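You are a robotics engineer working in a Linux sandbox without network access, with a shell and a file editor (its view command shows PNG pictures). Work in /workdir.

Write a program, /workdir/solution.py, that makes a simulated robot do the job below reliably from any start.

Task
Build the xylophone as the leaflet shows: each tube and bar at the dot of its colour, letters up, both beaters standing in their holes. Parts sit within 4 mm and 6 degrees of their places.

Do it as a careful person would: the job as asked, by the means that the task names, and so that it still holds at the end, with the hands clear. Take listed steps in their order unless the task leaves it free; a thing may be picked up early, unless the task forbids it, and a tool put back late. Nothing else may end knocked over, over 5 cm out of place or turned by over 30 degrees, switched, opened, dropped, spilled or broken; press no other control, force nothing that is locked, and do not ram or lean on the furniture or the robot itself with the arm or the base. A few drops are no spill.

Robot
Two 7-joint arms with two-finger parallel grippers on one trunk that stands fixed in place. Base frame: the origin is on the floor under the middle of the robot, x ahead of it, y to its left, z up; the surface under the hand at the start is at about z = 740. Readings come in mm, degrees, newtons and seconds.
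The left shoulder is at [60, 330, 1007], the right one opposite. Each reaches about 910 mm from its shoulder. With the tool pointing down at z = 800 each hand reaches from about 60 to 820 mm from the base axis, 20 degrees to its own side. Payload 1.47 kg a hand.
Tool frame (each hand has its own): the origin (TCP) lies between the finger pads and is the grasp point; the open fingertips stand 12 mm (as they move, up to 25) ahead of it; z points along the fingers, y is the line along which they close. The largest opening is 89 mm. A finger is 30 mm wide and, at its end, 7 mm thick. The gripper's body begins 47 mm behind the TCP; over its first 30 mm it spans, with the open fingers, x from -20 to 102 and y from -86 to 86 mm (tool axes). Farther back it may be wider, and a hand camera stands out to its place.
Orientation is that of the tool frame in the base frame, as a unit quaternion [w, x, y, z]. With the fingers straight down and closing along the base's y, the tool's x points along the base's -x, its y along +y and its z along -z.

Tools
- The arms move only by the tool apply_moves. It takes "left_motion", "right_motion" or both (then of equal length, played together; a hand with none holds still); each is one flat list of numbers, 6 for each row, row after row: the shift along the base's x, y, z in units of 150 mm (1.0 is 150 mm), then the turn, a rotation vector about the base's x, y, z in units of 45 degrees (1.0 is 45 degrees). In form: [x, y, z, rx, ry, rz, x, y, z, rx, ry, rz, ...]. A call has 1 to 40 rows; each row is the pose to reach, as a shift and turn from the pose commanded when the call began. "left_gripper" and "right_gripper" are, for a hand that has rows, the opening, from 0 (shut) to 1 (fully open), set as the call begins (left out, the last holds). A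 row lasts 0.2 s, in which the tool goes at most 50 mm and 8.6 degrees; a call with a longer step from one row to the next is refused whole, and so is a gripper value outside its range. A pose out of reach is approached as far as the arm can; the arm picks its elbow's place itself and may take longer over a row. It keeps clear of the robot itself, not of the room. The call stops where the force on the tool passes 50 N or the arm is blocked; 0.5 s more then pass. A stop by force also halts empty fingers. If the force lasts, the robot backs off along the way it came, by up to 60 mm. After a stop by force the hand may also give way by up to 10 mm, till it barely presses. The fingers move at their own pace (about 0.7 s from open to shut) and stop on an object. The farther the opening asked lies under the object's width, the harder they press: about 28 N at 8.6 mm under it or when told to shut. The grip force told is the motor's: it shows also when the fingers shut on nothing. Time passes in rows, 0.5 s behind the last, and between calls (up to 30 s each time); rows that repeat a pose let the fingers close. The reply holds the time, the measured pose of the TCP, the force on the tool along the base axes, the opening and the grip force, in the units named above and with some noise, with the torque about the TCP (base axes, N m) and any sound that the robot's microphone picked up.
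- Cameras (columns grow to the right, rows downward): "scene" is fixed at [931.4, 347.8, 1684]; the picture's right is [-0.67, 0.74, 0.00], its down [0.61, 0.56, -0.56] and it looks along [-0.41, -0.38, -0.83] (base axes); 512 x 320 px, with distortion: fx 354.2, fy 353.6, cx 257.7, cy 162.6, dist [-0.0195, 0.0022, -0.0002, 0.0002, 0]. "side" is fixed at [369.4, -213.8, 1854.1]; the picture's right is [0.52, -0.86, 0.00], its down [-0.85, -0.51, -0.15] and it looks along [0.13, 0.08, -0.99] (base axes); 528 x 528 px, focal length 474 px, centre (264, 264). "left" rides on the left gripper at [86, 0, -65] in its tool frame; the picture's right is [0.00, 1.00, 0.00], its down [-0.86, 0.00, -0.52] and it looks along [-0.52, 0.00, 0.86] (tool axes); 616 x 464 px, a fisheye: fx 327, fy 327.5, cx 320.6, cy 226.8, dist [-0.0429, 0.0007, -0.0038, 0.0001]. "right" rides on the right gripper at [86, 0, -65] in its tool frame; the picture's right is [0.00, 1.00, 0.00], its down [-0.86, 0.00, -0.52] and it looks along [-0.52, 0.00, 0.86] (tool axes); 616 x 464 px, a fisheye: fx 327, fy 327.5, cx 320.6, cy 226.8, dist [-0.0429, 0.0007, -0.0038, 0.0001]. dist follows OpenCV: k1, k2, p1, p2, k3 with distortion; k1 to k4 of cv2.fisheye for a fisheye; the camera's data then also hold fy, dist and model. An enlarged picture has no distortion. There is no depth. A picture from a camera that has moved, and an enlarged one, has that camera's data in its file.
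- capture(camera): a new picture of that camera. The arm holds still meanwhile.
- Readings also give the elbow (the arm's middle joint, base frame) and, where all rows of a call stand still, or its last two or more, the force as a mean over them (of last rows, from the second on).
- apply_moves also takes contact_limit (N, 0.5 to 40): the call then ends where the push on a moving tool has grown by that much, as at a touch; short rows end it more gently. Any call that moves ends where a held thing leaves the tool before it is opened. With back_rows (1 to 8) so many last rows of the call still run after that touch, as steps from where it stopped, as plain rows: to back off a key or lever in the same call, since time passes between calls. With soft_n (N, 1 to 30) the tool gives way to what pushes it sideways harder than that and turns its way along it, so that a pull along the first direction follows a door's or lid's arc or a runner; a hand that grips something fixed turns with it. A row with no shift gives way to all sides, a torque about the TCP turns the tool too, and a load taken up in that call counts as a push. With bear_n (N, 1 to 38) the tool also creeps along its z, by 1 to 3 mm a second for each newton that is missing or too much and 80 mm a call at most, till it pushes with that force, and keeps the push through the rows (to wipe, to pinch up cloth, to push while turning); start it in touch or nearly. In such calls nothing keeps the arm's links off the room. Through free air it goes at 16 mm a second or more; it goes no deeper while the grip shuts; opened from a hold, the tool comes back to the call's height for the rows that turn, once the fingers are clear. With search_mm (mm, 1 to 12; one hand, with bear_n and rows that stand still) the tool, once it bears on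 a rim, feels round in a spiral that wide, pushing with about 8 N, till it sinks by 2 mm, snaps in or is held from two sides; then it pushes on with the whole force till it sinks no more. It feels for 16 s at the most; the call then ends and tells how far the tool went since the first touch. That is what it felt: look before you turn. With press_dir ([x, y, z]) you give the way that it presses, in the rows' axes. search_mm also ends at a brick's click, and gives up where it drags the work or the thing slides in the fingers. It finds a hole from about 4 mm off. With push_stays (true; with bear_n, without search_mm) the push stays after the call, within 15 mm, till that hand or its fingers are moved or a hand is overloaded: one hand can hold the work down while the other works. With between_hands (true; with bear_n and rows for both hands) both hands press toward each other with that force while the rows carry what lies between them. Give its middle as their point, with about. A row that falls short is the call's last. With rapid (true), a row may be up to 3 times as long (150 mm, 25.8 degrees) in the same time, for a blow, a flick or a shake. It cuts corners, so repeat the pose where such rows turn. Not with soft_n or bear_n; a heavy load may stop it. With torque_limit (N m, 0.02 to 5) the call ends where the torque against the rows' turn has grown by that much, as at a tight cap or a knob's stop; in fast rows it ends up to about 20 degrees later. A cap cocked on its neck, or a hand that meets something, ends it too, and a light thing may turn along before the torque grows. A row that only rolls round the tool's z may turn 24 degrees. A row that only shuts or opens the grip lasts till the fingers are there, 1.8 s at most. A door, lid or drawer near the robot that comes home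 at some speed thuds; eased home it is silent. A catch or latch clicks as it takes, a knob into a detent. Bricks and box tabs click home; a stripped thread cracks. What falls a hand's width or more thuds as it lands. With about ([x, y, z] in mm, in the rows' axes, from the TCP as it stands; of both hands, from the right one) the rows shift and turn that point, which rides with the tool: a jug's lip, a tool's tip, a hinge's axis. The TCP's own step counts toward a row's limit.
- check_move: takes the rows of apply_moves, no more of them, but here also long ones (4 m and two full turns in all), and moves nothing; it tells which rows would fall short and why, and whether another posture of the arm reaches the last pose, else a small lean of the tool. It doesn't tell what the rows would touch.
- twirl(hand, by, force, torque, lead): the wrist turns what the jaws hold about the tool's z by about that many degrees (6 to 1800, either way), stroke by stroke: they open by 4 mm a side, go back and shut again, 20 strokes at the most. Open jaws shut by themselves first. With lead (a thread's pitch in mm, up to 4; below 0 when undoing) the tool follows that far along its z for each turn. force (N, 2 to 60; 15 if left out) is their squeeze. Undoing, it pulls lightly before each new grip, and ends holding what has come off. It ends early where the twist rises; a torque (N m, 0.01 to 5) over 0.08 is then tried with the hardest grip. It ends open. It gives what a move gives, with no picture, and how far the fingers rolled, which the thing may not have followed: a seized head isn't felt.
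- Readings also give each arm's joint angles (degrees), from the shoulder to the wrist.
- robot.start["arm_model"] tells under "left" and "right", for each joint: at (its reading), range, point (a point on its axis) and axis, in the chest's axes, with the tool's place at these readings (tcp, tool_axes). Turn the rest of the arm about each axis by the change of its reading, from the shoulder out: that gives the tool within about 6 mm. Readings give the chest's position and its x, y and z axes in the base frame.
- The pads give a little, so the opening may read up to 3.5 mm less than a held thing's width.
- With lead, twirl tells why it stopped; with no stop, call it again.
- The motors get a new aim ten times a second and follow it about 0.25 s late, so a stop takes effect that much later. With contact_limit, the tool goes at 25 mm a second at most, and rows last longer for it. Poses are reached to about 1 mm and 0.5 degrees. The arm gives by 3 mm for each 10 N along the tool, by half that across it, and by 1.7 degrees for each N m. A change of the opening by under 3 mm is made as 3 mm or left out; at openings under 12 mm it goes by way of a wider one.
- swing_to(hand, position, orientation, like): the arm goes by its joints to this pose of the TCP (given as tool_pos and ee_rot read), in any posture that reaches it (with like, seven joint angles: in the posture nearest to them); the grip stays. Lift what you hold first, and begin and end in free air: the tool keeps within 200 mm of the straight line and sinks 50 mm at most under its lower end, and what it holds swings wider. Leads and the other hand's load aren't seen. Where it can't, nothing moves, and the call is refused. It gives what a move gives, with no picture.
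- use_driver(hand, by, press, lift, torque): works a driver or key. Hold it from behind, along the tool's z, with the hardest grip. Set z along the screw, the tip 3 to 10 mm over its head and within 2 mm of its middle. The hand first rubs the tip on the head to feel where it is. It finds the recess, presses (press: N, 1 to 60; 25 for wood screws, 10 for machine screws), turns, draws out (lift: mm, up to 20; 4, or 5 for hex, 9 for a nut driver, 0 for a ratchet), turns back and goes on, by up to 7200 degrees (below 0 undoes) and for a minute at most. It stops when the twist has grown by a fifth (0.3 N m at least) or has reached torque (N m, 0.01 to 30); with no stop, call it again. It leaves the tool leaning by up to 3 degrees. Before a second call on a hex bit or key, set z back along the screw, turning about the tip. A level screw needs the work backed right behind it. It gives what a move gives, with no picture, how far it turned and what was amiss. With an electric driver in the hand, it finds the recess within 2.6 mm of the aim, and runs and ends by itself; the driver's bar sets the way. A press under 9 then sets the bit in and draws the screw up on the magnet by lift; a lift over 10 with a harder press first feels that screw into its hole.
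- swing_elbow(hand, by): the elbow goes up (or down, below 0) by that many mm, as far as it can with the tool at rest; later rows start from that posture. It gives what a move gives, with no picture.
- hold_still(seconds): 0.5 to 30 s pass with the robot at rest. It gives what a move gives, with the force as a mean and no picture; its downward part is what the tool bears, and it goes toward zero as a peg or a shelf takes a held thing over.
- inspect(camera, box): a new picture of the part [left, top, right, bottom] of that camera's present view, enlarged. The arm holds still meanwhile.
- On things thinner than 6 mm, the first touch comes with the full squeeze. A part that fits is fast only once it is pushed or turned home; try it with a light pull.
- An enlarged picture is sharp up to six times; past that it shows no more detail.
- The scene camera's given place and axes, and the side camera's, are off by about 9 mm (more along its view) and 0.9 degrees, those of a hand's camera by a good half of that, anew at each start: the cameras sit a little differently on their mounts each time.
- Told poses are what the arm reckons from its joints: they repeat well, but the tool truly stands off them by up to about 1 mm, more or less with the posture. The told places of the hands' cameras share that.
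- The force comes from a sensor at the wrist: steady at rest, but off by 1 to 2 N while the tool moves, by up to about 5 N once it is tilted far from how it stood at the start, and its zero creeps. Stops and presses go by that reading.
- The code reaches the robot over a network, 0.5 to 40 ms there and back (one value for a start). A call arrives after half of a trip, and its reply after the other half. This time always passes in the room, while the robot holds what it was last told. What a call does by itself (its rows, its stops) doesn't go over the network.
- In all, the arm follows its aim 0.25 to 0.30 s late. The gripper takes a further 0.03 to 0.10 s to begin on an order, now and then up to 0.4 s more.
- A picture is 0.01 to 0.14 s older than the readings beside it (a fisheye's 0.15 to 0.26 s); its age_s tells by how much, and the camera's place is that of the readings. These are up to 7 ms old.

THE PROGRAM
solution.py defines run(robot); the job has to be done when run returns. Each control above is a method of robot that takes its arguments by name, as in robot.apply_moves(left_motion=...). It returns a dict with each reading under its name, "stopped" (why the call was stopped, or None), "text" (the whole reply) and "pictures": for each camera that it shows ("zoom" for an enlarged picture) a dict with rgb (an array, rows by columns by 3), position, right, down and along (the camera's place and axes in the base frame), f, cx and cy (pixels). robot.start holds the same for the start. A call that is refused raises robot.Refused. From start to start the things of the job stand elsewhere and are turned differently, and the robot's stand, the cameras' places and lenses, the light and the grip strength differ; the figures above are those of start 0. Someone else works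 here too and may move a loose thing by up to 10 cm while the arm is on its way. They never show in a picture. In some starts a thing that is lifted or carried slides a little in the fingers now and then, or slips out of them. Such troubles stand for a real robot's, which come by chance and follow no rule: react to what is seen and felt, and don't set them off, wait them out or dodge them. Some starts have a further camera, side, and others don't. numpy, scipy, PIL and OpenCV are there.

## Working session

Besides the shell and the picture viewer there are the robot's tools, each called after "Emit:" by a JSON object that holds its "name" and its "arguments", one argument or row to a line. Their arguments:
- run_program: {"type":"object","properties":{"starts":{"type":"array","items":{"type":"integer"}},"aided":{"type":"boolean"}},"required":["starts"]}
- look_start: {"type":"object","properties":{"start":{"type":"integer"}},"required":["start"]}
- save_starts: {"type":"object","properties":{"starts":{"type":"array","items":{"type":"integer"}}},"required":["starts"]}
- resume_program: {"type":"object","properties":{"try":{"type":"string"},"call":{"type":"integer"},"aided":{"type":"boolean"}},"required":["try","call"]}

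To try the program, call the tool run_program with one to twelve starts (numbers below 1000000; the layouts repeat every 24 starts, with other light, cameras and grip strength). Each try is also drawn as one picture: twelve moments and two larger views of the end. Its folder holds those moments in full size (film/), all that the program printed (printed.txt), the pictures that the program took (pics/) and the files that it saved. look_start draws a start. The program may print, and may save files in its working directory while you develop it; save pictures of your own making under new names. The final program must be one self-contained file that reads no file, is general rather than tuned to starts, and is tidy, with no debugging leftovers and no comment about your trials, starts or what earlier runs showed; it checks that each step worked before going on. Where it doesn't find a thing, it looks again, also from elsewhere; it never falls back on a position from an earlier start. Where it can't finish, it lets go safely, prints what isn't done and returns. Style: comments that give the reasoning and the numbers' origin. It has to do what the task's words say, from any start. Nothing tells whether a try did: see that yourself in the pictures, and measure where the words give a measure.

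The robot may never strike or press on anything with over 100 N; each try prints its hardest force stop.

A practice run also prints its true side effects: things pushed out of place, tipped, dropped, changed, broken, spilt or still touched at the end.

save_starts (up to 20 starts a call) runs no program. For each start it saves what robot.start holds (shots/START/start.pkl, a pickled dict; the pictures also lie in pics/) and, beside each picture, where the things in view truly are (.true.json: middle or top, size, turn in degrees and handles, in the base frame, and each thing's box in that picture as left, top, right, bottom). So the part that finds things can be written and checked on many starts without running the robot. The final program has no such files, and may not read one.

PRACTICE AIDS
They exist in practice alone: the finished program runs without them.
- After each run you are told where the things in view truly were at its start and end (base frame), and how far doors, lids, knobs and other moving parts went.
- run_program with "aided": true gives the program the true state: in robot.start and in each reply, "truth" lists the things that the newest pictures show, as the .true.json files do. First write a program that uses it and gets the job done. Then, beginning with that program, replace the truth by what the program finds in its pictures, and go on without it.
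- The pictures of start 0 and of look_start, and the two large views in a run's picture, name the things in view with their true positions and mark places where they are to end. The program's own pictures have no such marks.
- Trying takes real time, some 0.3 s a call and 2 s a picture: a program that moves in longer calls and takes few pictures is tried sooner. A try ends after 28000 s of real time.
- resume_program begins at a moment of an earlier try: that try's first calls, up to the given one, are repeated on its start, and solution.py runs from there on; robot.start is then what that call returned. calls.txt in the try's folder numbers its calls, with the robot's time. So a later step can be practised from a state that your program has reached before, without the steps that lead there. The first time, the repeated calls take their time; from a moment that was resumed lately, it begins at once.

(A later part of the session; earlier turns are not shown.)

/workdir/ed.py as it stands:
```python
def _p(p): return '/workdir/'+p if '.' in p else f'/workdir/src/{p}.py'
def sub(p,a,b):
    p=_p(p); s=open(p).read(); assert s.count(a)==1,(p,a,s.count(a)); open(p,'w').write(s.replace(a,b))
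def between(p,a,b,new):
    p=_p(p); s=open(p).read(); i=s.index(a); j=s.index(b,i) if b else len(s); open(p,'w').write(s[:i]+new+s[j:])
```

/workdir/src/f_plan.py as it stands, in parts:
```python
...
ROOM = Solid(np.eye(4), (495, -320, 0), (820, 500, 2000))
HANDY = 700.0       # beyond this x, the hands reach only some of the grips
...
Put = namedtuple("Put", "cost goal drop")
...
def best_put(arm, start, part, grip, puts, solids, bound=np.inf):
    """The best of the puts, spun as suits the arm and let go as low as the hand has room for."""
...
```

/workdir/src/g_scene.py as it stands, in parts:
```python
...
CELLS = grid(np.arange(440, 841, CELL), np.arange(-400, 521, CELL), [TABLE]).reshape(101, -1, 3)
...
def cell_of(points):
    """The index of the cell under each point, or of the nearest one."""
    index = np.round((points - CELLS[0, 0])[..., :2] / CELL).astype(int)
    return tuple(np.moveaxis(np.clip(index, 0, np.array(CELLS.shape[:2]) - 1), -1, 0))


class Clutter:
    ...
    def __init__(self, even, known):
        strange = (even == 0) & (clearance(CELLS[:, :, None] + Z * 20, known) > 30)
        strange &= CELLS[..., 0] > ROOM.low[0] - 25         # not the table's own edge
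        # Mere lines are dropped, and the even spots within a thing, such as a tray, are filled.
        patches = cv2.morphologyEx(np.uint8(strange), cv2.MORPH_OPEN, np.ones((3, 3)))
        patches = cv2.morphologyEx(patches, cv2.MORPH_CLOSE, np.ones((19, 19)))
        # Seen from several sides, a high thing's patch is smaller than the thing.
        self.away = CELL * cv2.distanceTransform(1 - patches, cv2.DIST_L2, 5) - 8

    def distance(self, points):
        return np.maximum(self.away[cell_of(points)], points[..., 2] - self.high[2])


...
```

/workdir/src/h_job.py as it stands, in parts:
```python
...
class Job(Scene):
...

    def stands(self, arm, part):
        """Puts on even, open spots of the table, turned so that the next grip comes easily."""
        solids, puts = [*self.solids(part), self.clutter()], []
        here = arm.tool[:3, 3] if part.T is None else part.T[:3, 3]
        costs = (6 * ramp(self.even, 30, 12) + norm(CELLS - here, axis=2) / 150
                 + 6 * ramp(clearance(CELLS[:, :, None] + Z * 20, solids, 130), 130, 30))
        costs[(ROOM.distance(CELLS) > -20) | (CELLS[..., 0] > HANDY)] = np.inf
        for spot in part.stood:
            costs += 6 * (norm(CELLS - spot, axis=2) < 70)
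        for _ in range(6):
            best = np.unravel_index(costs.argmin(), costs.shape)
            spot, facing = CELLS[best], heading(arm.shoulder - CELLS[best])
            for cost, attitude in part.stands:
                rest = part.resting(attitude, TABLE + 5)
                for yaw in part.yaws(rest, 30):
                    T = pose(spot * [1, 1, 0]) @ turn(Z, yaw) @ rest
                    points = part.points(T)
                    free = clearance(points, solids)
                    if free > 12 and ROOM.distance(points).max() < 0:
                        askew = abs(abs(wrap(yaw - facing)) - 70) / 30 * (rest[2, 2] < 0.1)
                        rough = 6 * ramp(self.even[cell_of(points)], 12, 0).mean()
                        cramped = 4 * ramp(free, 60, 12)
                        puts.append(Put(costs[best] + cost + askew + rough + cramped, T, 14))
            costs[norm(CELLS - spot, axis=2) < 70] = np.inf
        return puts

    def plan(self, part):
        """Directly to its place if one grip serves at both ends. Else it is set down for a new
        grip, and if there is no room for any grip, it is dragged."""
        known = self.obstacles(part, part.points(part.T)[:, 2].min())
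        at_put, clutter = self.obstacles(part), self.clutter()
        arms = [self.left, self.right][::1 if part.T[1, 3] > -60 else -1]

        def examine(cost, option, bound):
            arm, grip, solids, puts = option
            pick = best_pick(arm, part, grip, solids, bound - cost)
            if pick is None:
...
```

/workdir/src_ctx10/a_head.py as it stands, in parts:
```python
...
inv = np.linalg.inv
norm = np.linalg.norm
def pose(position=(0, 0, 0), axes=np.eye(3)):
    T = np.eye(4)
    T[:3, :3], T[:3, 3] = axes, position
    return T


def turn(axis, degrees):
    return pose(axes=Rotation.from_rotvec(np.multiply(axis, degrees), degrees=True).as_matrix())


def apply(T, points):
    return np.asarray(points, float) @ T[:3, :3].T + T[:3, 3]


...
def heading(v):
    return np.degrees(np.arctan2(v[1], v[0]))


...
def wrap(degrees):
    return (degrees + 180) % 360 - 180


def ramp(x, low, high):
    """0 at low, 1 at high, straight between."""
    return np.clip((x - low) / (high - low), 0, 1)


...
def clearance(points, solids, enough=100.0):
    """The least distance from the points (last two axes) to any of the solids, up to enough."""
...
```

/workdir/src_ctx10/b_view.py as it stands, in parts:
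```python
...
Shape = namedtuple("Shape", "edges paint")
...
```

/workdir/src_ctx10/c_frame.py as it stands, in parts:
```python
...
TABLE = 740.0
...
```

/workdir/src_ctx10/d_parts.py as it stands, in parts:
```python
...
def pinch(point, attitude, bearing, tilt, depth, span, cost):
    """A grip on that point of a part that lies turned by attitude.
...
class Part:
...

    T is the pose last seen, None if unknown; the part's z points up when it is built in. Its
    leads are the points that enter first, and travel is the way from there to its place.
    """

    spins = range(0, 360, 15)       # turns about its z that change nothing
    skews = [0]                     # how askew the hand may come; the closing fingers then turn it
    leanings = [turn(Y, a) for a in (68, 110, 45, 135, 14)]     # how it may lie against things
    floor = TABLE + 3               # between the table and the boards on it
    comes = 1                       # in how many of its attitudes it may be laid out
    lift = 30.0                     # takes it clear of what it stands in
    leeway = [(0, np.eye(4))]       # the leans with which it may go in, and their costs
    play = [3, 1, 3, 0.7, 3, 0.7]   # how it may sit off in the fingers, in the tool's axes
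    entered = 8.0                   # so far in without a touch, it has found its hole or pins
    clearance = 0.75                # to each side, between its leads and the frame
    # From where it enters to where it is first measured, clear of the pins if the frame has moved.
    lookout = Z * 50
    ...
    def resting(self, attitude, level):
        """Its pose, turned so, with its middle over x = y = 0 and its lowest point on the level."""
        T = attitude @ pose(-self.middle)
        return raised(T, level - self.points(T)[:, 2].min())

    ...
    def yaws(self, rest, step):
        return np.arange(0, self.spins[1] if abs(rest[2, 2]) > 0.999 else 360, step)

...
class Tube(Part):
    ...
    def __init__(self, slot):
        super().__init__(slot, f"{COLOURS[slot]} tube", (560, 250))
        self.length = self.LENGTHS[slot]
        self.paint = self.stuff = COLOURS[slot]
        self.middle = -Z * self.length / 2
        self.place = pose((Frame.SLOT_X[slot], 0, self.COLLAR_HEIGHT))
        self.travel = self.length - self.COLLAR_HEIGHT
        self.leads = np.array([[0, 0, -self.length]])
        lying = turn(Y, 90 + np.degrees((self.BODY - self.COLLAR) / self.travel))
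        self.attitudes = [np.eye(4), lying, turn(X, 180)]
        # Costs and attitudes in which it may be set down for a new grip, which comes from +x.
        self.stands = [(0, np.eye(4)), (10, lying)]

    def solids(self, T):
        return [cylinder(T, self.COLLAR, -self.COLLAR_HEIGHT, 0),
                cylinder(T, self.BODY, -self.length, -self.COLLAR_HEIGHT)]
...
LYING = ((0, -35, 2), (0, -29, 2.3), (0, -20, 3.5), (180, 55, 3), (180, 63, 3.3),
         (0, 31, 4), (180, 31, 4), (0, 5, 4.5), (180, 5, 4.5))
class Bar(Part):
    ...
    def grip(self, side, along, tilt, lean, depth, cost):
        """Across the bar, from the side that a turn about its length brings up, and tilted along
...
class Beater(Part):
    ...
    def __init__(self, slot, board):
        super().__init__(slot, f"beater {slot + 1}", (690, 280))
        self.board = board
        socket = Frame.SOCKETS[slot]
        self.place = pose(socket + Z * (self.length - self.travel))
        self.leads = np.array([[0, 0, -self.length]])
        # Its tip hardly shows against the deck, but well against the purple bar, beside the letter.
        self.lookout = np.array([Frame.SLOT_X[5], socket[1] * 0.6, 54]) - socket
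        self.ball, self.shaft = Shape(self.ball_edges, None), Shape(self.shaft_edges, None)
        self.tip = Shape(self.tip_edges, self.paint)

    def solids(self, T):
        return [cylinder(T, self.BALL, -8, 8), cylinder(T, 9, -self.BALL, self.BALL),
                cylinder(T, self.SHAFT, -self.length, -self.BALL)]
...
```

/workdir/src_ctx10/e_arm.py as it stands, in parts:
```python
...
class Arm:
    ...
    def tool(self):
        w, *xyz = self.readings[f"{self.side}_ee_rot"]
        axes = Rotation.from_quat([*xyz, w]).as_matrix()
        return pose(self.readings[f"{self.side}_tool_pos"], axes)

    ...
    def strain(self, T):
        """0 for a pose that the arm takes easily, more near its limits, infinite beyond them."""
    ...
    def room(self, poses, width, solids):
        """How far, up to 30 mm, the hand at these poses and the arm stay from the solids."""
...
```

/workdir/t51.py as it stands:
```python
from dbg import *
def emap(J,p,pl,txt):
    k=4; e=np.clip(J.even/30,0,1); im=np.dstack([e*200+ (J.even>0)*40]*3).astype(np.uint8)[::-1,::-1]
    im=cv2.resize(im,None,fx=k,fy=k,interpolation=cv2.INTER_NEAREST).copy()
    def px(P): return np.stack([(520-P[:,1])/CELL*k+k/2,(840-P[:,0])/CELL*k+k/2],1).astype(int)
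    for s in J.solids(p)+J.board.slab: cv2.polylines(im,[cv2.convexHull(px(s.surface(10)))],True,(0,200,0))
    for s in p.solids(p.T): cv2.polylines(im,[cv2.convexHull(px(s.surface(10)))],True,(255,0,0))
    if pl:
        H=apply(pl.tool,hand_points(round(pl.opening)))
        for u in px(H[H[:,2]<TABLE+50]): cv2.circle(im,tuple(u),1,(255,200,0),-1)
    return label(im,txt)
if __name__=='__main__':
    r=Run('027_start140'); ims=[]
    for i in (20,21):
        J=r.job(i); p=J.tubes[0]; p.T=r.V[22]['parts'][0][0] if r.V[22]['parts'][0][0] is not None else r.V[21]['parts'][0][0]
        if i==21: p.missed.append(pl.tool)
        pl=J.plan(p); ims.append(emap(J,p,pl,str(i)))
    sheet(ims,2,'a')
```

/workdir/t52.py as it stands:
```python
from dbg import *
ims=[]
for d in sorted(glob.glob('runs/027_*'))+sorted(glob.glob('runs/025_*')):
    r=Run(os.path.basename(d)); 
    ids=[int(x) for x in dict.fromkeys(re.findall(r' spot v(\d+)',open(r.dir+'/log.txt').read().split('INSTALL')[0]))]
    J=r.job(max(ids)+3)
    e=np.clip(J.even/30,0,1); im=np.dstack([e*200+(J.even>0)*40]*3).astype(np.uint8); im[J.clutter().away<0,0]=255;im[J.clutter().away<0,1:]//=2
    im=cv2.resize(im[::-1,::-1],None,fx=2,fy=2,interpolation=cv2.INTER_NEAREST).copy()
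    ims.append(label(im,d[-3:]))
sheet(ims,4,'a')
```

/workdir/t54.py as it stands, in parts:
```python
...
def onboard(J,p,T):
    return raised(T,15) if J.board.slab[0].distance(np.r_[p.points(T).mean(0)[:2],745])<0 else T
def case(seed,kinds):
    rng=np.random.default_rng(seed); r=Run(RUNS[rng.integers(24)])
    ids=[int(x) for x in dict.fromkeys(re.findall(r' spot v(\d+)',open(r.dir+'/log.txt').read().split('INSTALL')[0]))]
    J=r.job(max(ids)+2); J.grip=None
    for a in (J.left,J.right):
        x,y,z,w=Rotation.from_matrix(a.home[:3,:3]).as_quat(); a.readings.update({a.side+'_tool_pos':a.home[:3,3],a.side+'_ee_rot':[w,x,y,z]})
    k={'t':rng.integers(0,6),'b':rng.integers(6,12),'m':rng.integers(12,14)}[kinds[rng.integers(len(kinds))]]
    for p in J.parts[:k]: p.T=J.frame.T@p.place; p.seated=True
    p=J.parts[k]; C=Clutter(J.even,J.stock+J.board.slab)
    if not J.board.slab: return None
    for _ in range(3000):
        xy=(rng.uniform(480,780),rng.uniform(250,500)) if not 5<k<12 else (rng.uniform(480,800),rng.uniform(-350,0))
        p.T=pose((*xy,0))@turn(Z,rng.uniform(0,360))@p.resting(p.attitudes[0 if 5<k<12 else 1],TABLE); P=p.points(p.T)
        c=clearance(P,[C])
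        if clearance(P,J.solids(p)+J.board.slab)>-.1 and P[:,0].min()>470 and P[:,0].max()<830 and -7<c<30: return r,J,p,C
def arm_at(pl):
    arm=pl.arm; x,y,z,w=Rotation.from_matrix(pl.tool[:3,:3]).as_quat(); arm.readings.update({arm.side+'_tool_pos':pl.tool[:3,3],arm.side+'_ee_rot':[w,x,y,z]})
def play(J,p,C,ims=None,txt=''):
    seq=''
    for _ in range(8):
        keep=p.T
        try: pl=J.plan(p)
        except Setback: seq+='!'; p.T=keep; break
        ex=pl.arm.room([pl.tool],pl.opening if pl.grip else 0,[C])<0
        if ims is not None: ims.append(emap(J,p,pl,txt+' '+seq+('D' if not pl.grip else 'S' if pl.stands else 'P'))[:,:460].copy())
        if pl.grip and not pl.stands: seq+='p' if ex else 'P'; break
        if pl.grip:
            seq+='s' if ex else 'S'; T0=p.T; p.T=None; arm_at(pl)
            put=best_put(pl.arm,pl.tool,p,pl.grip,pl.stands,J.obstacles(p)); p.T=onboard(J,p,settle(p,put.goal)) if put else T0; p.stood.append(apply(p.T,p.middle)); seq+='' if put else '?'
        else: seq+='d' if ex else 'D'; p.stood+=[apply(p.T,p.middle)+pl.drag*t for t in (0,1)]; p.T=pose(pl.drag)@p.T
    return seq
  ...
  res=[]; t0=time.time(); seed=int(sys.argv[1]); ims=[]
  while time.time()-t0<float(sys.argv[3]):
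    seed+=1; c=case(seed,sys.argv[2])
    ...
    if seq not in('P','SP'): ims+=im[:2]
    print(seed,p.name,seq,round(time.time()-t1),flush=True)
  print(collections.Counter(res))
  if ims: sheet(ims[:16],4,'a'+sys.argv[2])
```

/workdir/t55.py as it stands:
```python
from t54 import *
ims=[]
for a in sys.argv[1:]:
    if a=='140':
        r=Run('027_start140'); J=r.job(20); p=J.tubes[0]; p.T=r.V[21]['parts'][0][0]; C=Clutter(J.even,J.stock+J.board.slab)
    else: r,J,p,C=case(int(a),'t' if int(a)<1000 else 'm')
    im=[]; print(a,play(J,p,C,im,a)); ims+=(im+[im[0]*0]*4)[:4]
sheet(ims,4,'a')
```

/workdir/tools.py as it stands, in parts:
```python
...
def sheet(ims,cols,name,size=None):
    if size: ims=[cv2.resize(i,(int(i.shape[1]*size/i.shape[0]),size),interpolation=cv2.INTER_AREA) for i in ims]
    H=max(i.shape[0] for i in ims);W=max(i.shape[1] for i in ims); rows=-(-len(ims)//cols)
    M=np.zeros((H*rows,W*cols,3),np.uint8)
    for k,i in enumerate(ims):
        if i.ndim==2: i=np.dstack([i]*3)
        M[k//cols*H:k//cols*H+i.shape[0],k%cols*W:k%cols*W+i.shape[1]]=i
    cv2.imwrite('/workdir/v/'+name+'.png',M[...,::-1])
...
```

View /workdir/v/a.png

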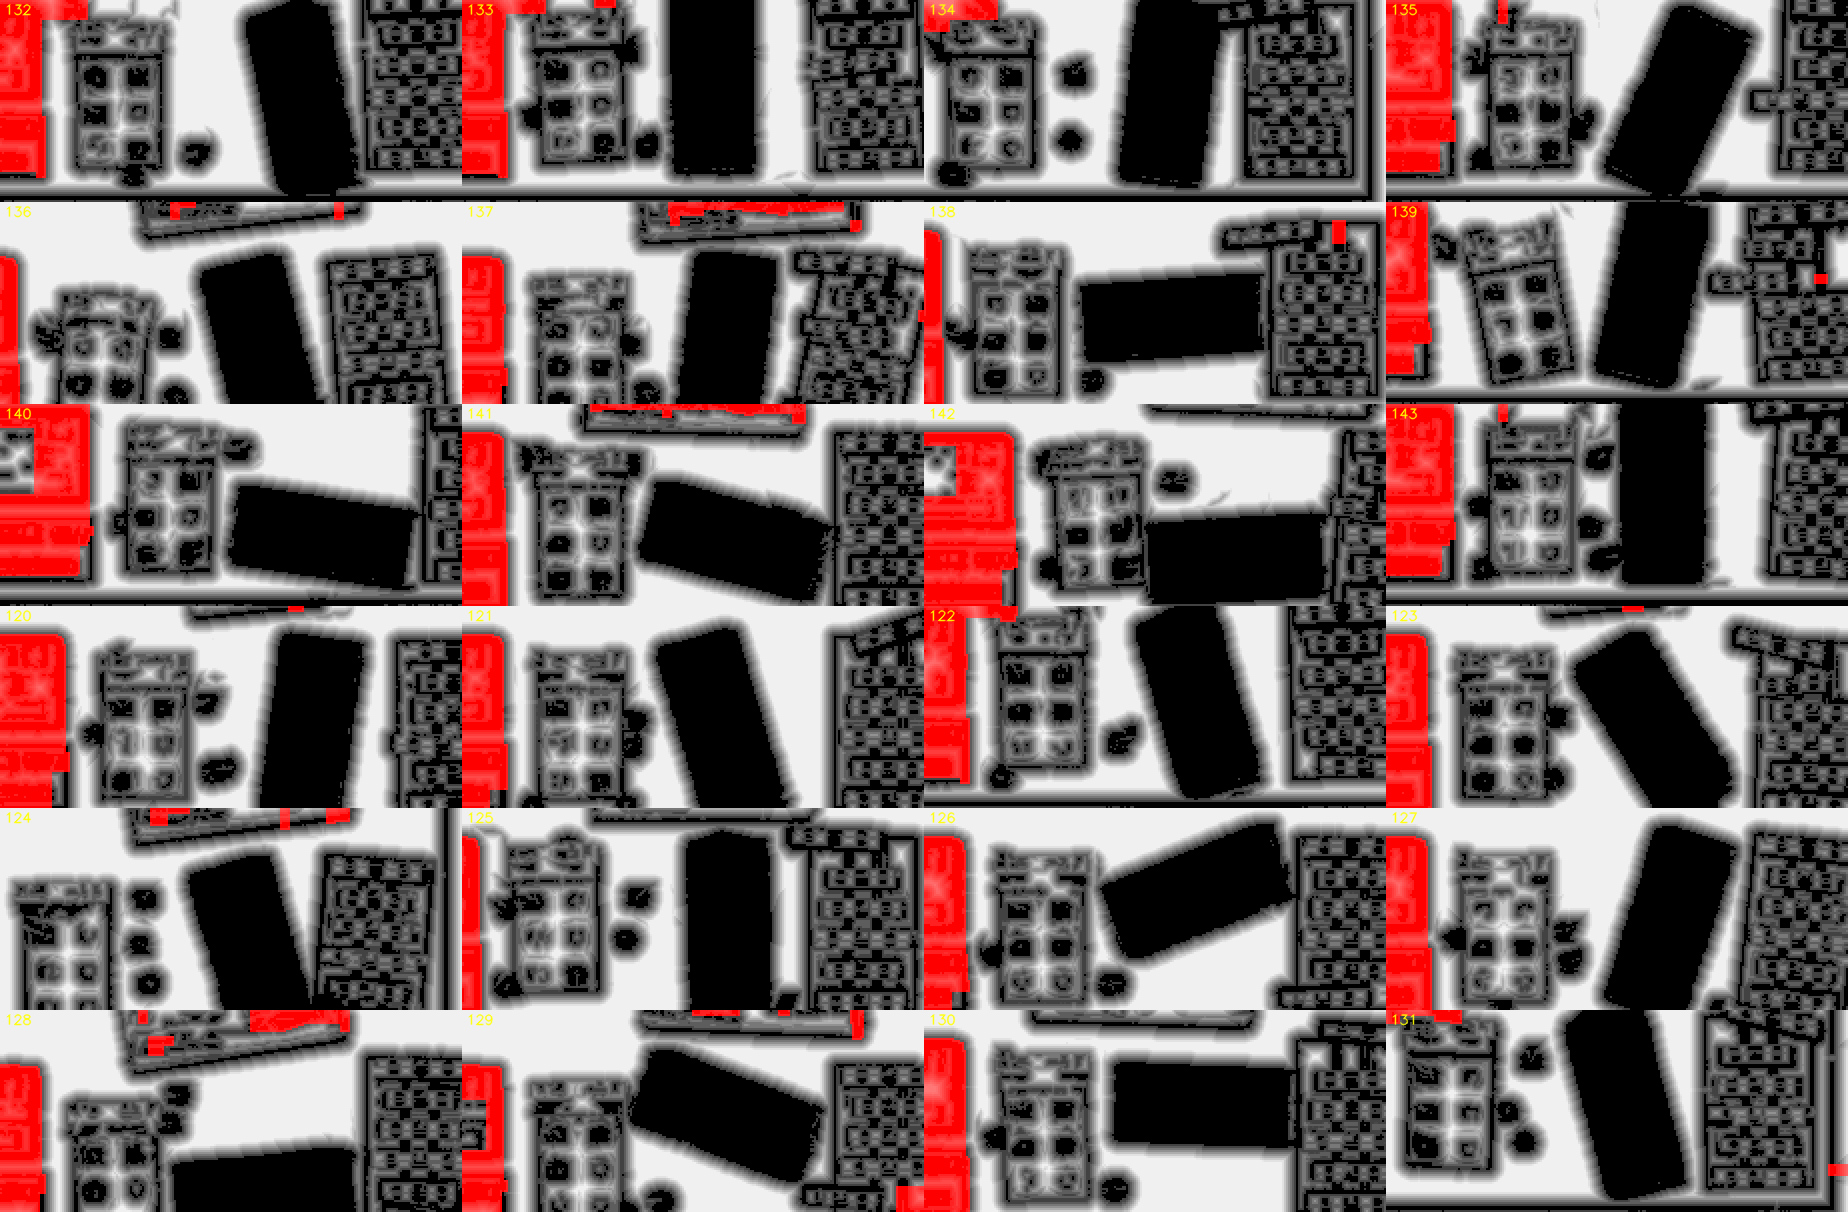

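```bash
cd /workdir; export OMP_NUM_THREADS=1; sed -i 's/np.ones((19, 19))/np.ones((35, 35))/' src/g_scene.py; python3 t52.py; python3 - <<'E'
import cv2
im=cv2.imread('v/a.png'); cv2.imwrite('v/b.png',cv2.resize(im,None,fx=.6,fy=.6,interpolation=cv2.INTER_AREA))
E
python3 - <<'E'
from ed import *
sub('t54.py',"""(rng.uniform(480,780),rng.uniform(250,500)) if not 5<k<12 else (rng.uniform(480,800),rng.uniform(-350,0))""","""(rng.uniform(480,740),rng.uniform(250,500)) if 'g' not in kinds0 else (T0[:3,3]+(J.frame.T[:3,3]-T0[:3,3])*rng.uniform(0,1)+rng.normal(0,50,3))[:2]""")
sub('t54.py',"and -7<c<30: return","and (-7<c<30 or 'g' in kinds0): return")
sub('t54.py',"    rng=np.random.default_rng(seed); r=","    kinds0=kinds; kinds=kinds.replace('g',''); rng=np.random.default_rng(seed); r=")
sub('t54.py',"p=J.parts[k]; C=","p=J.parts[k]; T0=p.T; C=")
sub('t54.py',"if not J.board.slab: return None","if not J.board.slab or T0 is None: return None")
sub('t54.py',"@p.resting(p.attitudes[0 if 5<k<12 else 1],TABLE); P=","@p.resting(p.attitudes[0 if 5<k<12 else 1],TABLE); p.T=onboard(J,p,p.T); P=")
sub('t54.py',"    print(seed,p.name,seq,round(time.time()-t1),flush=True)\n  print(collections.Counter(res))","    if len(seq)>3 or seq[-1] not in 'Pp': print(seed,seq,end='; ',flush=True)\n  print(); print(collections.Counter(res),len(res),np.mean([len(s) for s in res]))")
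sub('t54.py',"  while time.time()-t0<float(sys.argv[3]):","  while seed<int(sys.argv[1])+int(sys.argv[3]):")
E
(python3 t54.py 0 t 70 > o1.txt 2>&1 &) ; python3 t54.py 100 tg 120 > o2.txt 2>&1; sleep 30; cat o1.txt o2.txt
```

```text
6 SSSP; 32 SSSSsP; 49 SSSP; 62 SSSP; 63 SSSP; 
Counter({'SP': 27, 'sP': 12, 'p': 10, 'P': 7, 'SSSP': 4, 'sSP': 2, 'SSP': 1, 'SSSSsP': 1, 'DSP': 1}) 65 1.9846153846153847
110 SSSP; 113 SSDDDSP; 126 DDDDDSP; 127 SSSP; 138 SSSSSSSP; 154 DSSSP; 162 SSSSP; 164 DDDDDDDD; 169 SSSSP; 176 SSSP; 185 SSSDDP; 187 DDSP; 188 DDSP; 195 SSDDDSP; 196 DDDSSP; 
Counter({'P': 52, 'SP': 34, 'SSP': 12, 'SSSP': 3, 'DSP': 2, 'SSDDDSP': 2, 'SSSSP': 2, 'p': 2, 'DDSP': 2, 'sSP': 1, 'DDDDDSP': 1, 'DP': 1, 'SSSSSSSP': 1, 'DSSSP': 1, 'DDDDDDDD': 1, 'DDP': 1, 'SSSDDP': 1, 'DDDSSP': 1}) 120 2.1333333333333333
```

View /workdir/v/b.png

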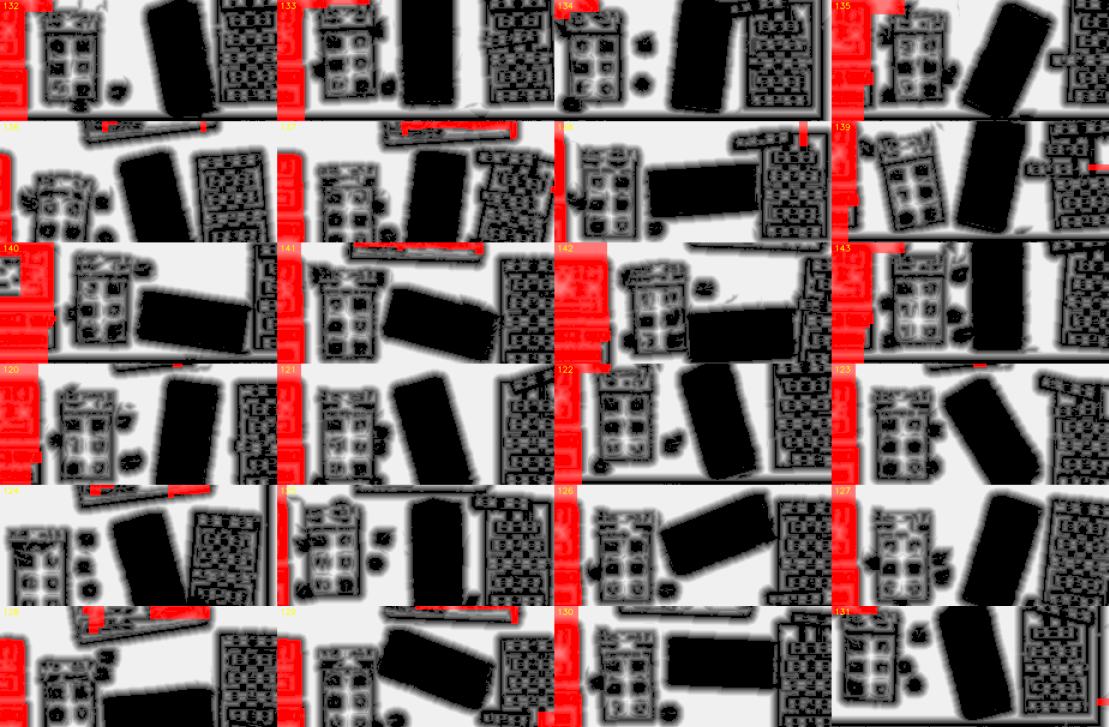

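```bash
cd /workdir; export OMP_NUM_THREADS=1; python3 - <<'E'
from ed import *
sub('t54.py',"[:,:460].copy())","[:,60:680].copy())")
sub('t55.py',"case(int(a),'t' if int(a)<1000 else 'm')","case(int(a),'t' if int(a)<100 else 'tg' if int(a)<1000 else 'mg' if int(a)<2000 else 'bg')")
sub('t55.py',"sheet(ims,4,'a')","sheet([cv2.resize(i,None,fx=.75,fy=.75,interpolation=cv2.INTER_AREA) for i in ims],4,'a')")
E
python3 t55.py 138 113 164 162 126 169
```

```text
138 SSSSSSSP
113 SSDDDSP
164 DDDDDDDD
162 SSSSP
126 DDDDDSP
169 SSSSP
```

View /workdir/v/a.png

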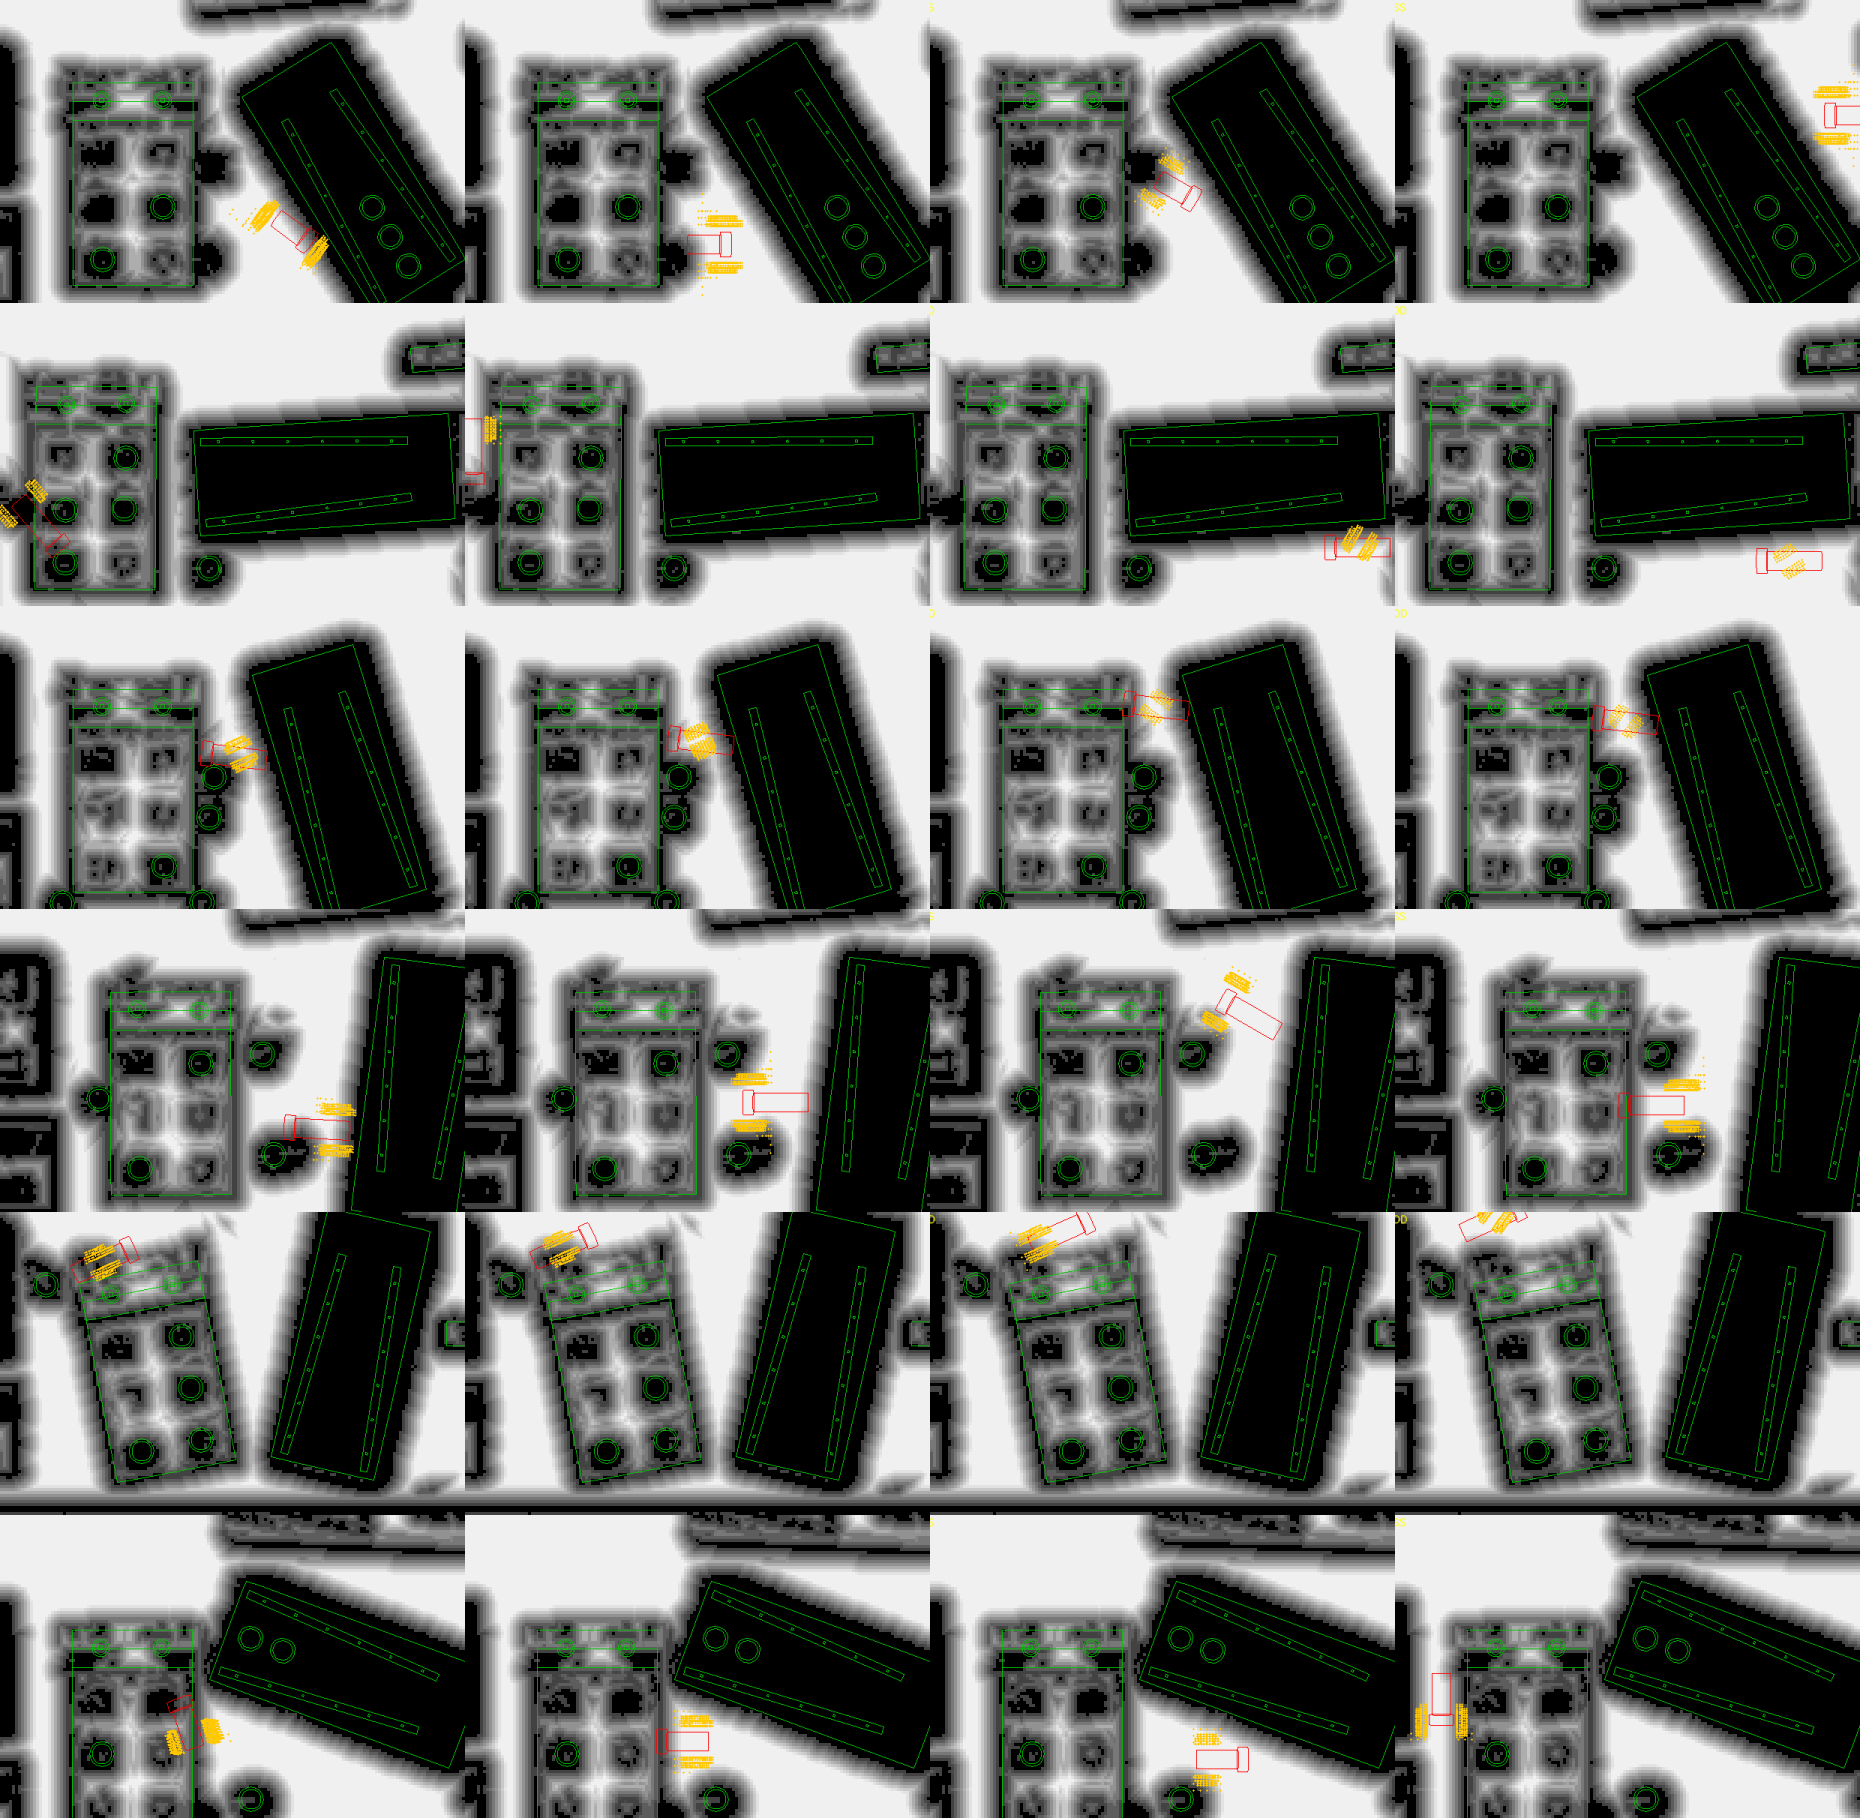

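```bash
cd /workdir; export OMP_NUM_THREADS=1; python3 - <<'E'
from ed import *
between('h_job','    def stands(self, arm, part):','    def plan(self, part):','''    def stands(self, arm, part):
        """Puts on even, open spots of the table, turned so that the next grip comes easily."""
        clutter, puts = self.clutter(), []
        solids, obstacles = [*self.solids(part), clutter], [*self.obstacles(part), clutter]

        def next_grip(T):
            hands = [T @ inv(grip.T) for grip in part.righting]
            return min(min(arm.strain(hand), 8) + 8 * ramp(arm.room([hand], 50, obstacles), 6, 0)
                       for hand in hands)

        here = arm.tool[:3, 3] if part.T is None else part.T[:3, 3]
        costs = (6 * ramp(self.even, 30, 12) + norm(CELLS - here, axis=2) / 150
                 + 6 * ramp(clearance(CELLS[:, :, None] + Z * 20, solids, 130), 130, 30))
        costs[(ROOM.distance(CELLS) > -20) | (CELLS[..., 0] > HANDY)] = np.inf
        for spot in part.stood:
            costs += 6 * (norm(CELLS - spot, axis=2) < 70)
        for _ in range(10):
            best = np.unravel_index(costs.argmin(), costs.shape)
            spot, facing = CELLS[best], heading(arm.shoulder - CELLS[best])
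            for cost, attitude in part.stands:
                rest = part.resting(attitude, TABLE + 5)
                for yaw in part.yaws(rest, 30):
                    T = pose(spot * [1, 1, 0]) @ turn(Z, yaw) @ rest
                    points = part.points(T)
                    free = clearance(points, solids)
                    if free > 12 and ROOM.distance(points).max() < 0:
                        askew = abs(abs(wrap(yaw - facing)) - 70) / 30 * (rest[2, 2] < 0.1)
                        if part.righting and rest[2, 2] < 0.9:
                            askew = next_grip(pose(spot * [1, 1, 0]) @ turn(Z, yaw) @ part.resting(part.attitudes[1], TABLE + 5))
                        rough = 6 * ramp(self.even[cell_of(points)], 12, 0).mean()
                        cramped = 4 * ramp(free, 60, 12)
                        puts.append(Put(costs[best] + cost + askew + rough + cramped, T, 14))
            costs[norm(CELLS - spot, axis=2) < 70] = np.inf
        return puts

''')
sub('d_parts','''    floor = TABLE + 3               # between''','''    righting = []
    floor = TABLE + 3               # between''')
sub('d_parts','''        self.stands = [(0, np.eye(4)), (10, lying)]
''','''        self.stands = [(0, np.eye(4)), (10, lying)]
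        self.righting = [pinch(-Z * self.COLLAR_HEIGHT / 2, turn(Y, 90), bearing, tilt, 7, 2 * self.COLLAR, cost)
                         for bearing, tilt, cost in LYING[1:4:2]]
''')
sub('d_parts','''        self.tip = Shape(self.tip_edges, self.paint)
''','''        self.tip = Shape(self.tip_edges, self.paint)
        self.righting = [pinch(0 * Z, turn(Y, 90), bearing, tilt, 3, 2 * self.BALL, cost)
                         for bearing, tilt, cost in LYING[1:4:2]]
''')
E
(timeout 570 python3 t54.py 0 t 70 > o1.txt 2>&1 &) ; timeout 570 python3 t54.py 100 tg 120 > o2.txt 2>&1; cat o1.txt o2.txt
```

```text
Counter({'SP': 31, 'sP': 12, 'p': 10, 'P': 7, 'sSP': 2, 'SSP': 2, 'DSP': 1}) 65 1.8153846153846154
113 SDSDP; 126 DDDDDSP; 164 DDDDDDDD; 185 SSSSSsDD; 187 DDSP; 188 DDSP; 195 SDSDP; 196 DDDSP; 
Counter({'P': 52, 'SP': 49, 'DSP': 3, 'SSP': 3, 'SDSDP': 2, 'p': 2, 'DDSP': 2, 'sP': 1, 'DDDDDSP': 1, 'DP': 1, 'DDDDDDDD': 1, 'DDP': 1, 'SSSSSsDD': 1, 'DDDSP': 1}) 120 1.8583333333333334
```

```bash
cd /workdir; export OMP_NUM_THREADS=1; sed -i 's/\[:,60:680\]/[:,0:700]/' t54.py; sed -i 's/fx=.75,fy=.75/fx=.66,fy=.66/' t55.py; python3 t55.py 113 185 195 140; (timeout 450 python3 t54.py 1000 mg 100 > o1.txt 2>&1 &) ; timeout 450 python3 t54.py 2000 bg 60 > o2.txt 2>&1; cat o1.txt o2.txt
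```

```text
113 SDSDP
185 SSSSSsDD
195 SDSDP
140 SP
1011 DD!; 1030 DSSp; 1049 !; 1050 DSSP; 1065 !; 1072 DDDP; 1090 DDSSP; 1099 SSSP; 
Counter({'P': 46, 'SP': 38, 'DSP': 5, 'DP': 2, '!': 2, 'DD!': 1, 'SSP': 1, 'DSSp': 1, 'DSSP': 1, 'DDDP': 1, 'DDSSP': 1, 'SSSP': 1}) 100 1.7
```

View /workdir/v/a.png

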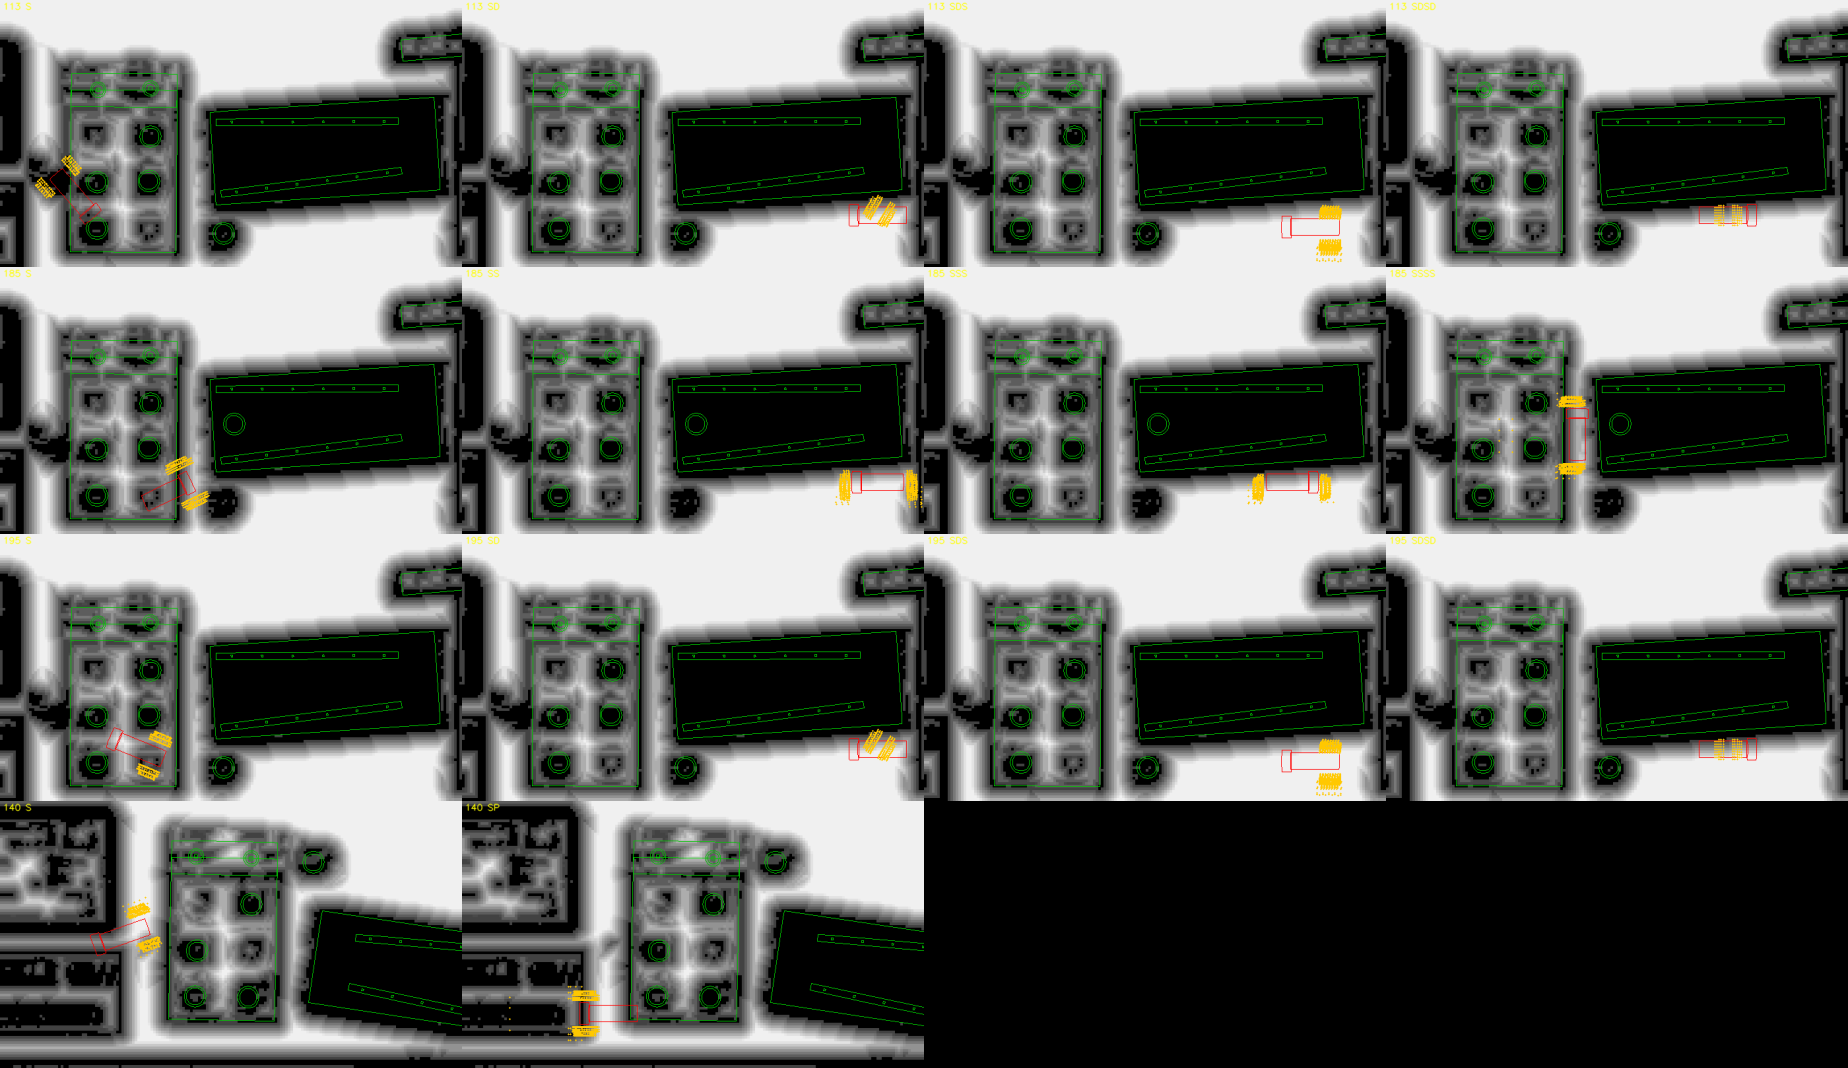

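```bash
cd /workdir; export OMP_NUM_THREADS=1; cat o2.txt; cat > t57.py <<'E'
from t54 import *
r=Run('027_start140'); J=r.job(20); p=J.tubes[0]; p.T=r.V[21]['parts'][0][0]
t0=time.time(); pl=J.plan(p); print(time.time()-t0); p.T=None; arm_at(pl); ob=J.obstacles(p)
for put in sorted((s for s in pl.stands if s.goal[2,2]<.5),key=lambda s:s.cost)[:14]:
    b=best_put(pl.arm,pl.tool,p,pl.grip,[put],ob)
    print(round(put.cost,1),apply(put.goal,p.middle).round(),round(heading(put.goal[:3,2])),b and round(b.cost,1))
print(sorted({tuple(apply(s.goal,p.middle)[:2].round()) for s in pl.stands}))
E
python3 t57.py
```

```text
3.3254876136779785
28.0 [652. 184. 760.] 60 32.7
28.4 [ 700. -208.  760.] 60 None
28.5 [ 700. -280.  760.] 30 None
28.6 [520. 300. 760.] 90 30.3
28.8 [ 700. -280.  760.] 0 None
28.8 [ 700. -280.  760.] -30 None
29.0 [596. 304. 760.] 0 None
29.1 [652. 184. 760.] -150 32.2
29.2 [520. 300. 760.] -90 30.8
29.2 [ 700. -208.  760.] -60 None
29.6 [ 700. -208.  760.] 30 None
29.7 [ 700. -136.  760.] 90 None
29.7 [652. 184. 760.] -120 33.4
29.8 [ 700. -208.  760.] 0 None
[(np.float64(520.0), np.float64(300.0)), (np.float64(580.0), np.float64(184.0)), (np.float64(596.0), np.float64(304.0)), (np.float64(652.0), np.float64(184.0)), (np.float64(668.0), np.float64(296.0)), (np.float64(696.0), np.float64(68.0)), (np.float64(700.0), np.float64(-280.0)), (np.float64(700.0), np.float64(-208.0)), (np.float64(700.0), np.float64(-136.0))]
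```

```bash
cd /workdir; export OMP_NUM_THREADS=1; cat > t58.py <<'E'
from t54 import *
for seed in range(int(sys.argv[1]),int(sys.argv[2])):
    t0=time.time(); c=case(seed,'bg')
    if not c: print(seed,'none',round(time.time()-t0)); continue
    t1=time.time(); print(seed,c[2].name,play(*c[1:]),round(t1-t0),round(time.time()-t1),flush=True)
E
(timeout 280 python3 t58.py 2031 2061 > o1.txt 2>&1 &) ; timeout 280 python3 t58.py 2001 2031 > o2.txt 2>&1; cat o2.txt o1.txt
```

```text
2001 orange bar DP 0 41
2002 red bar P 0 4
2003 purple bar P 0 1
2004 yellow bar P 0 1
2005 green bar DP 0 60
2006 green bar P 0 0
2007 red bar P 0 0
2008 blue bar P 0 0
2009 yellow bar P 0 1
2010 blue bar P 0 0
2011 green bar P 0 1
2012 yellow bar DP 1 74
2013 green bar P 0 1
2014 blue bar P 0 1
2015 yellow bar P 0 3
2016 green bar P 0 1
2017 red bar P 0 9
2018 red bar P 0 0
2019 yellow bar P 0 1
2020 blue bar P 0 0
2021 yellow bar P 0 1
2022 blue bar P 0 0
2023 red bar P 0 7
2024 red bar P 0 3
2025 purple bar P 0 0
2026 red bar P 0 0
2027 red bar P 0 6
2028 yellow bar P 0 1
2031 orange bar P 0 1
2032 purple bar P 0 0
2033 red bar P 0 1
2034 orange bar P 0 2
2035 orange bar DP 0 23
2036 yellow bar P 0 1
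2037 blue bar P 0 1
2038 orange bar P 0 1
2039 orange bar P 0 1
2040 purple bar P 0 3
2041 blue bar P 0 2
2042 blue bar P 0 1
2043 purple bar P 0 0
2044 yellow bar P 1 4
2045 green bar P 0 1
2046 orange bar P 0 2
2047 orange bar P 0 3
2048 orange bar DP 0 71
2049 red bar P 0 0
2050 blue bar P 0 3
2051 blue bar P 0 0
2052 red bar DP 0 65
2053 red bar P 0 6
2054 yellow bar P 0 1
2055 yellow bar P 0 0
2056 purple bar P 0 1
2057 blue bar P 0 1
2058 yellow bar DP 0 58
2059 red bar P 0 3
2060 blue bar P 0 1
```

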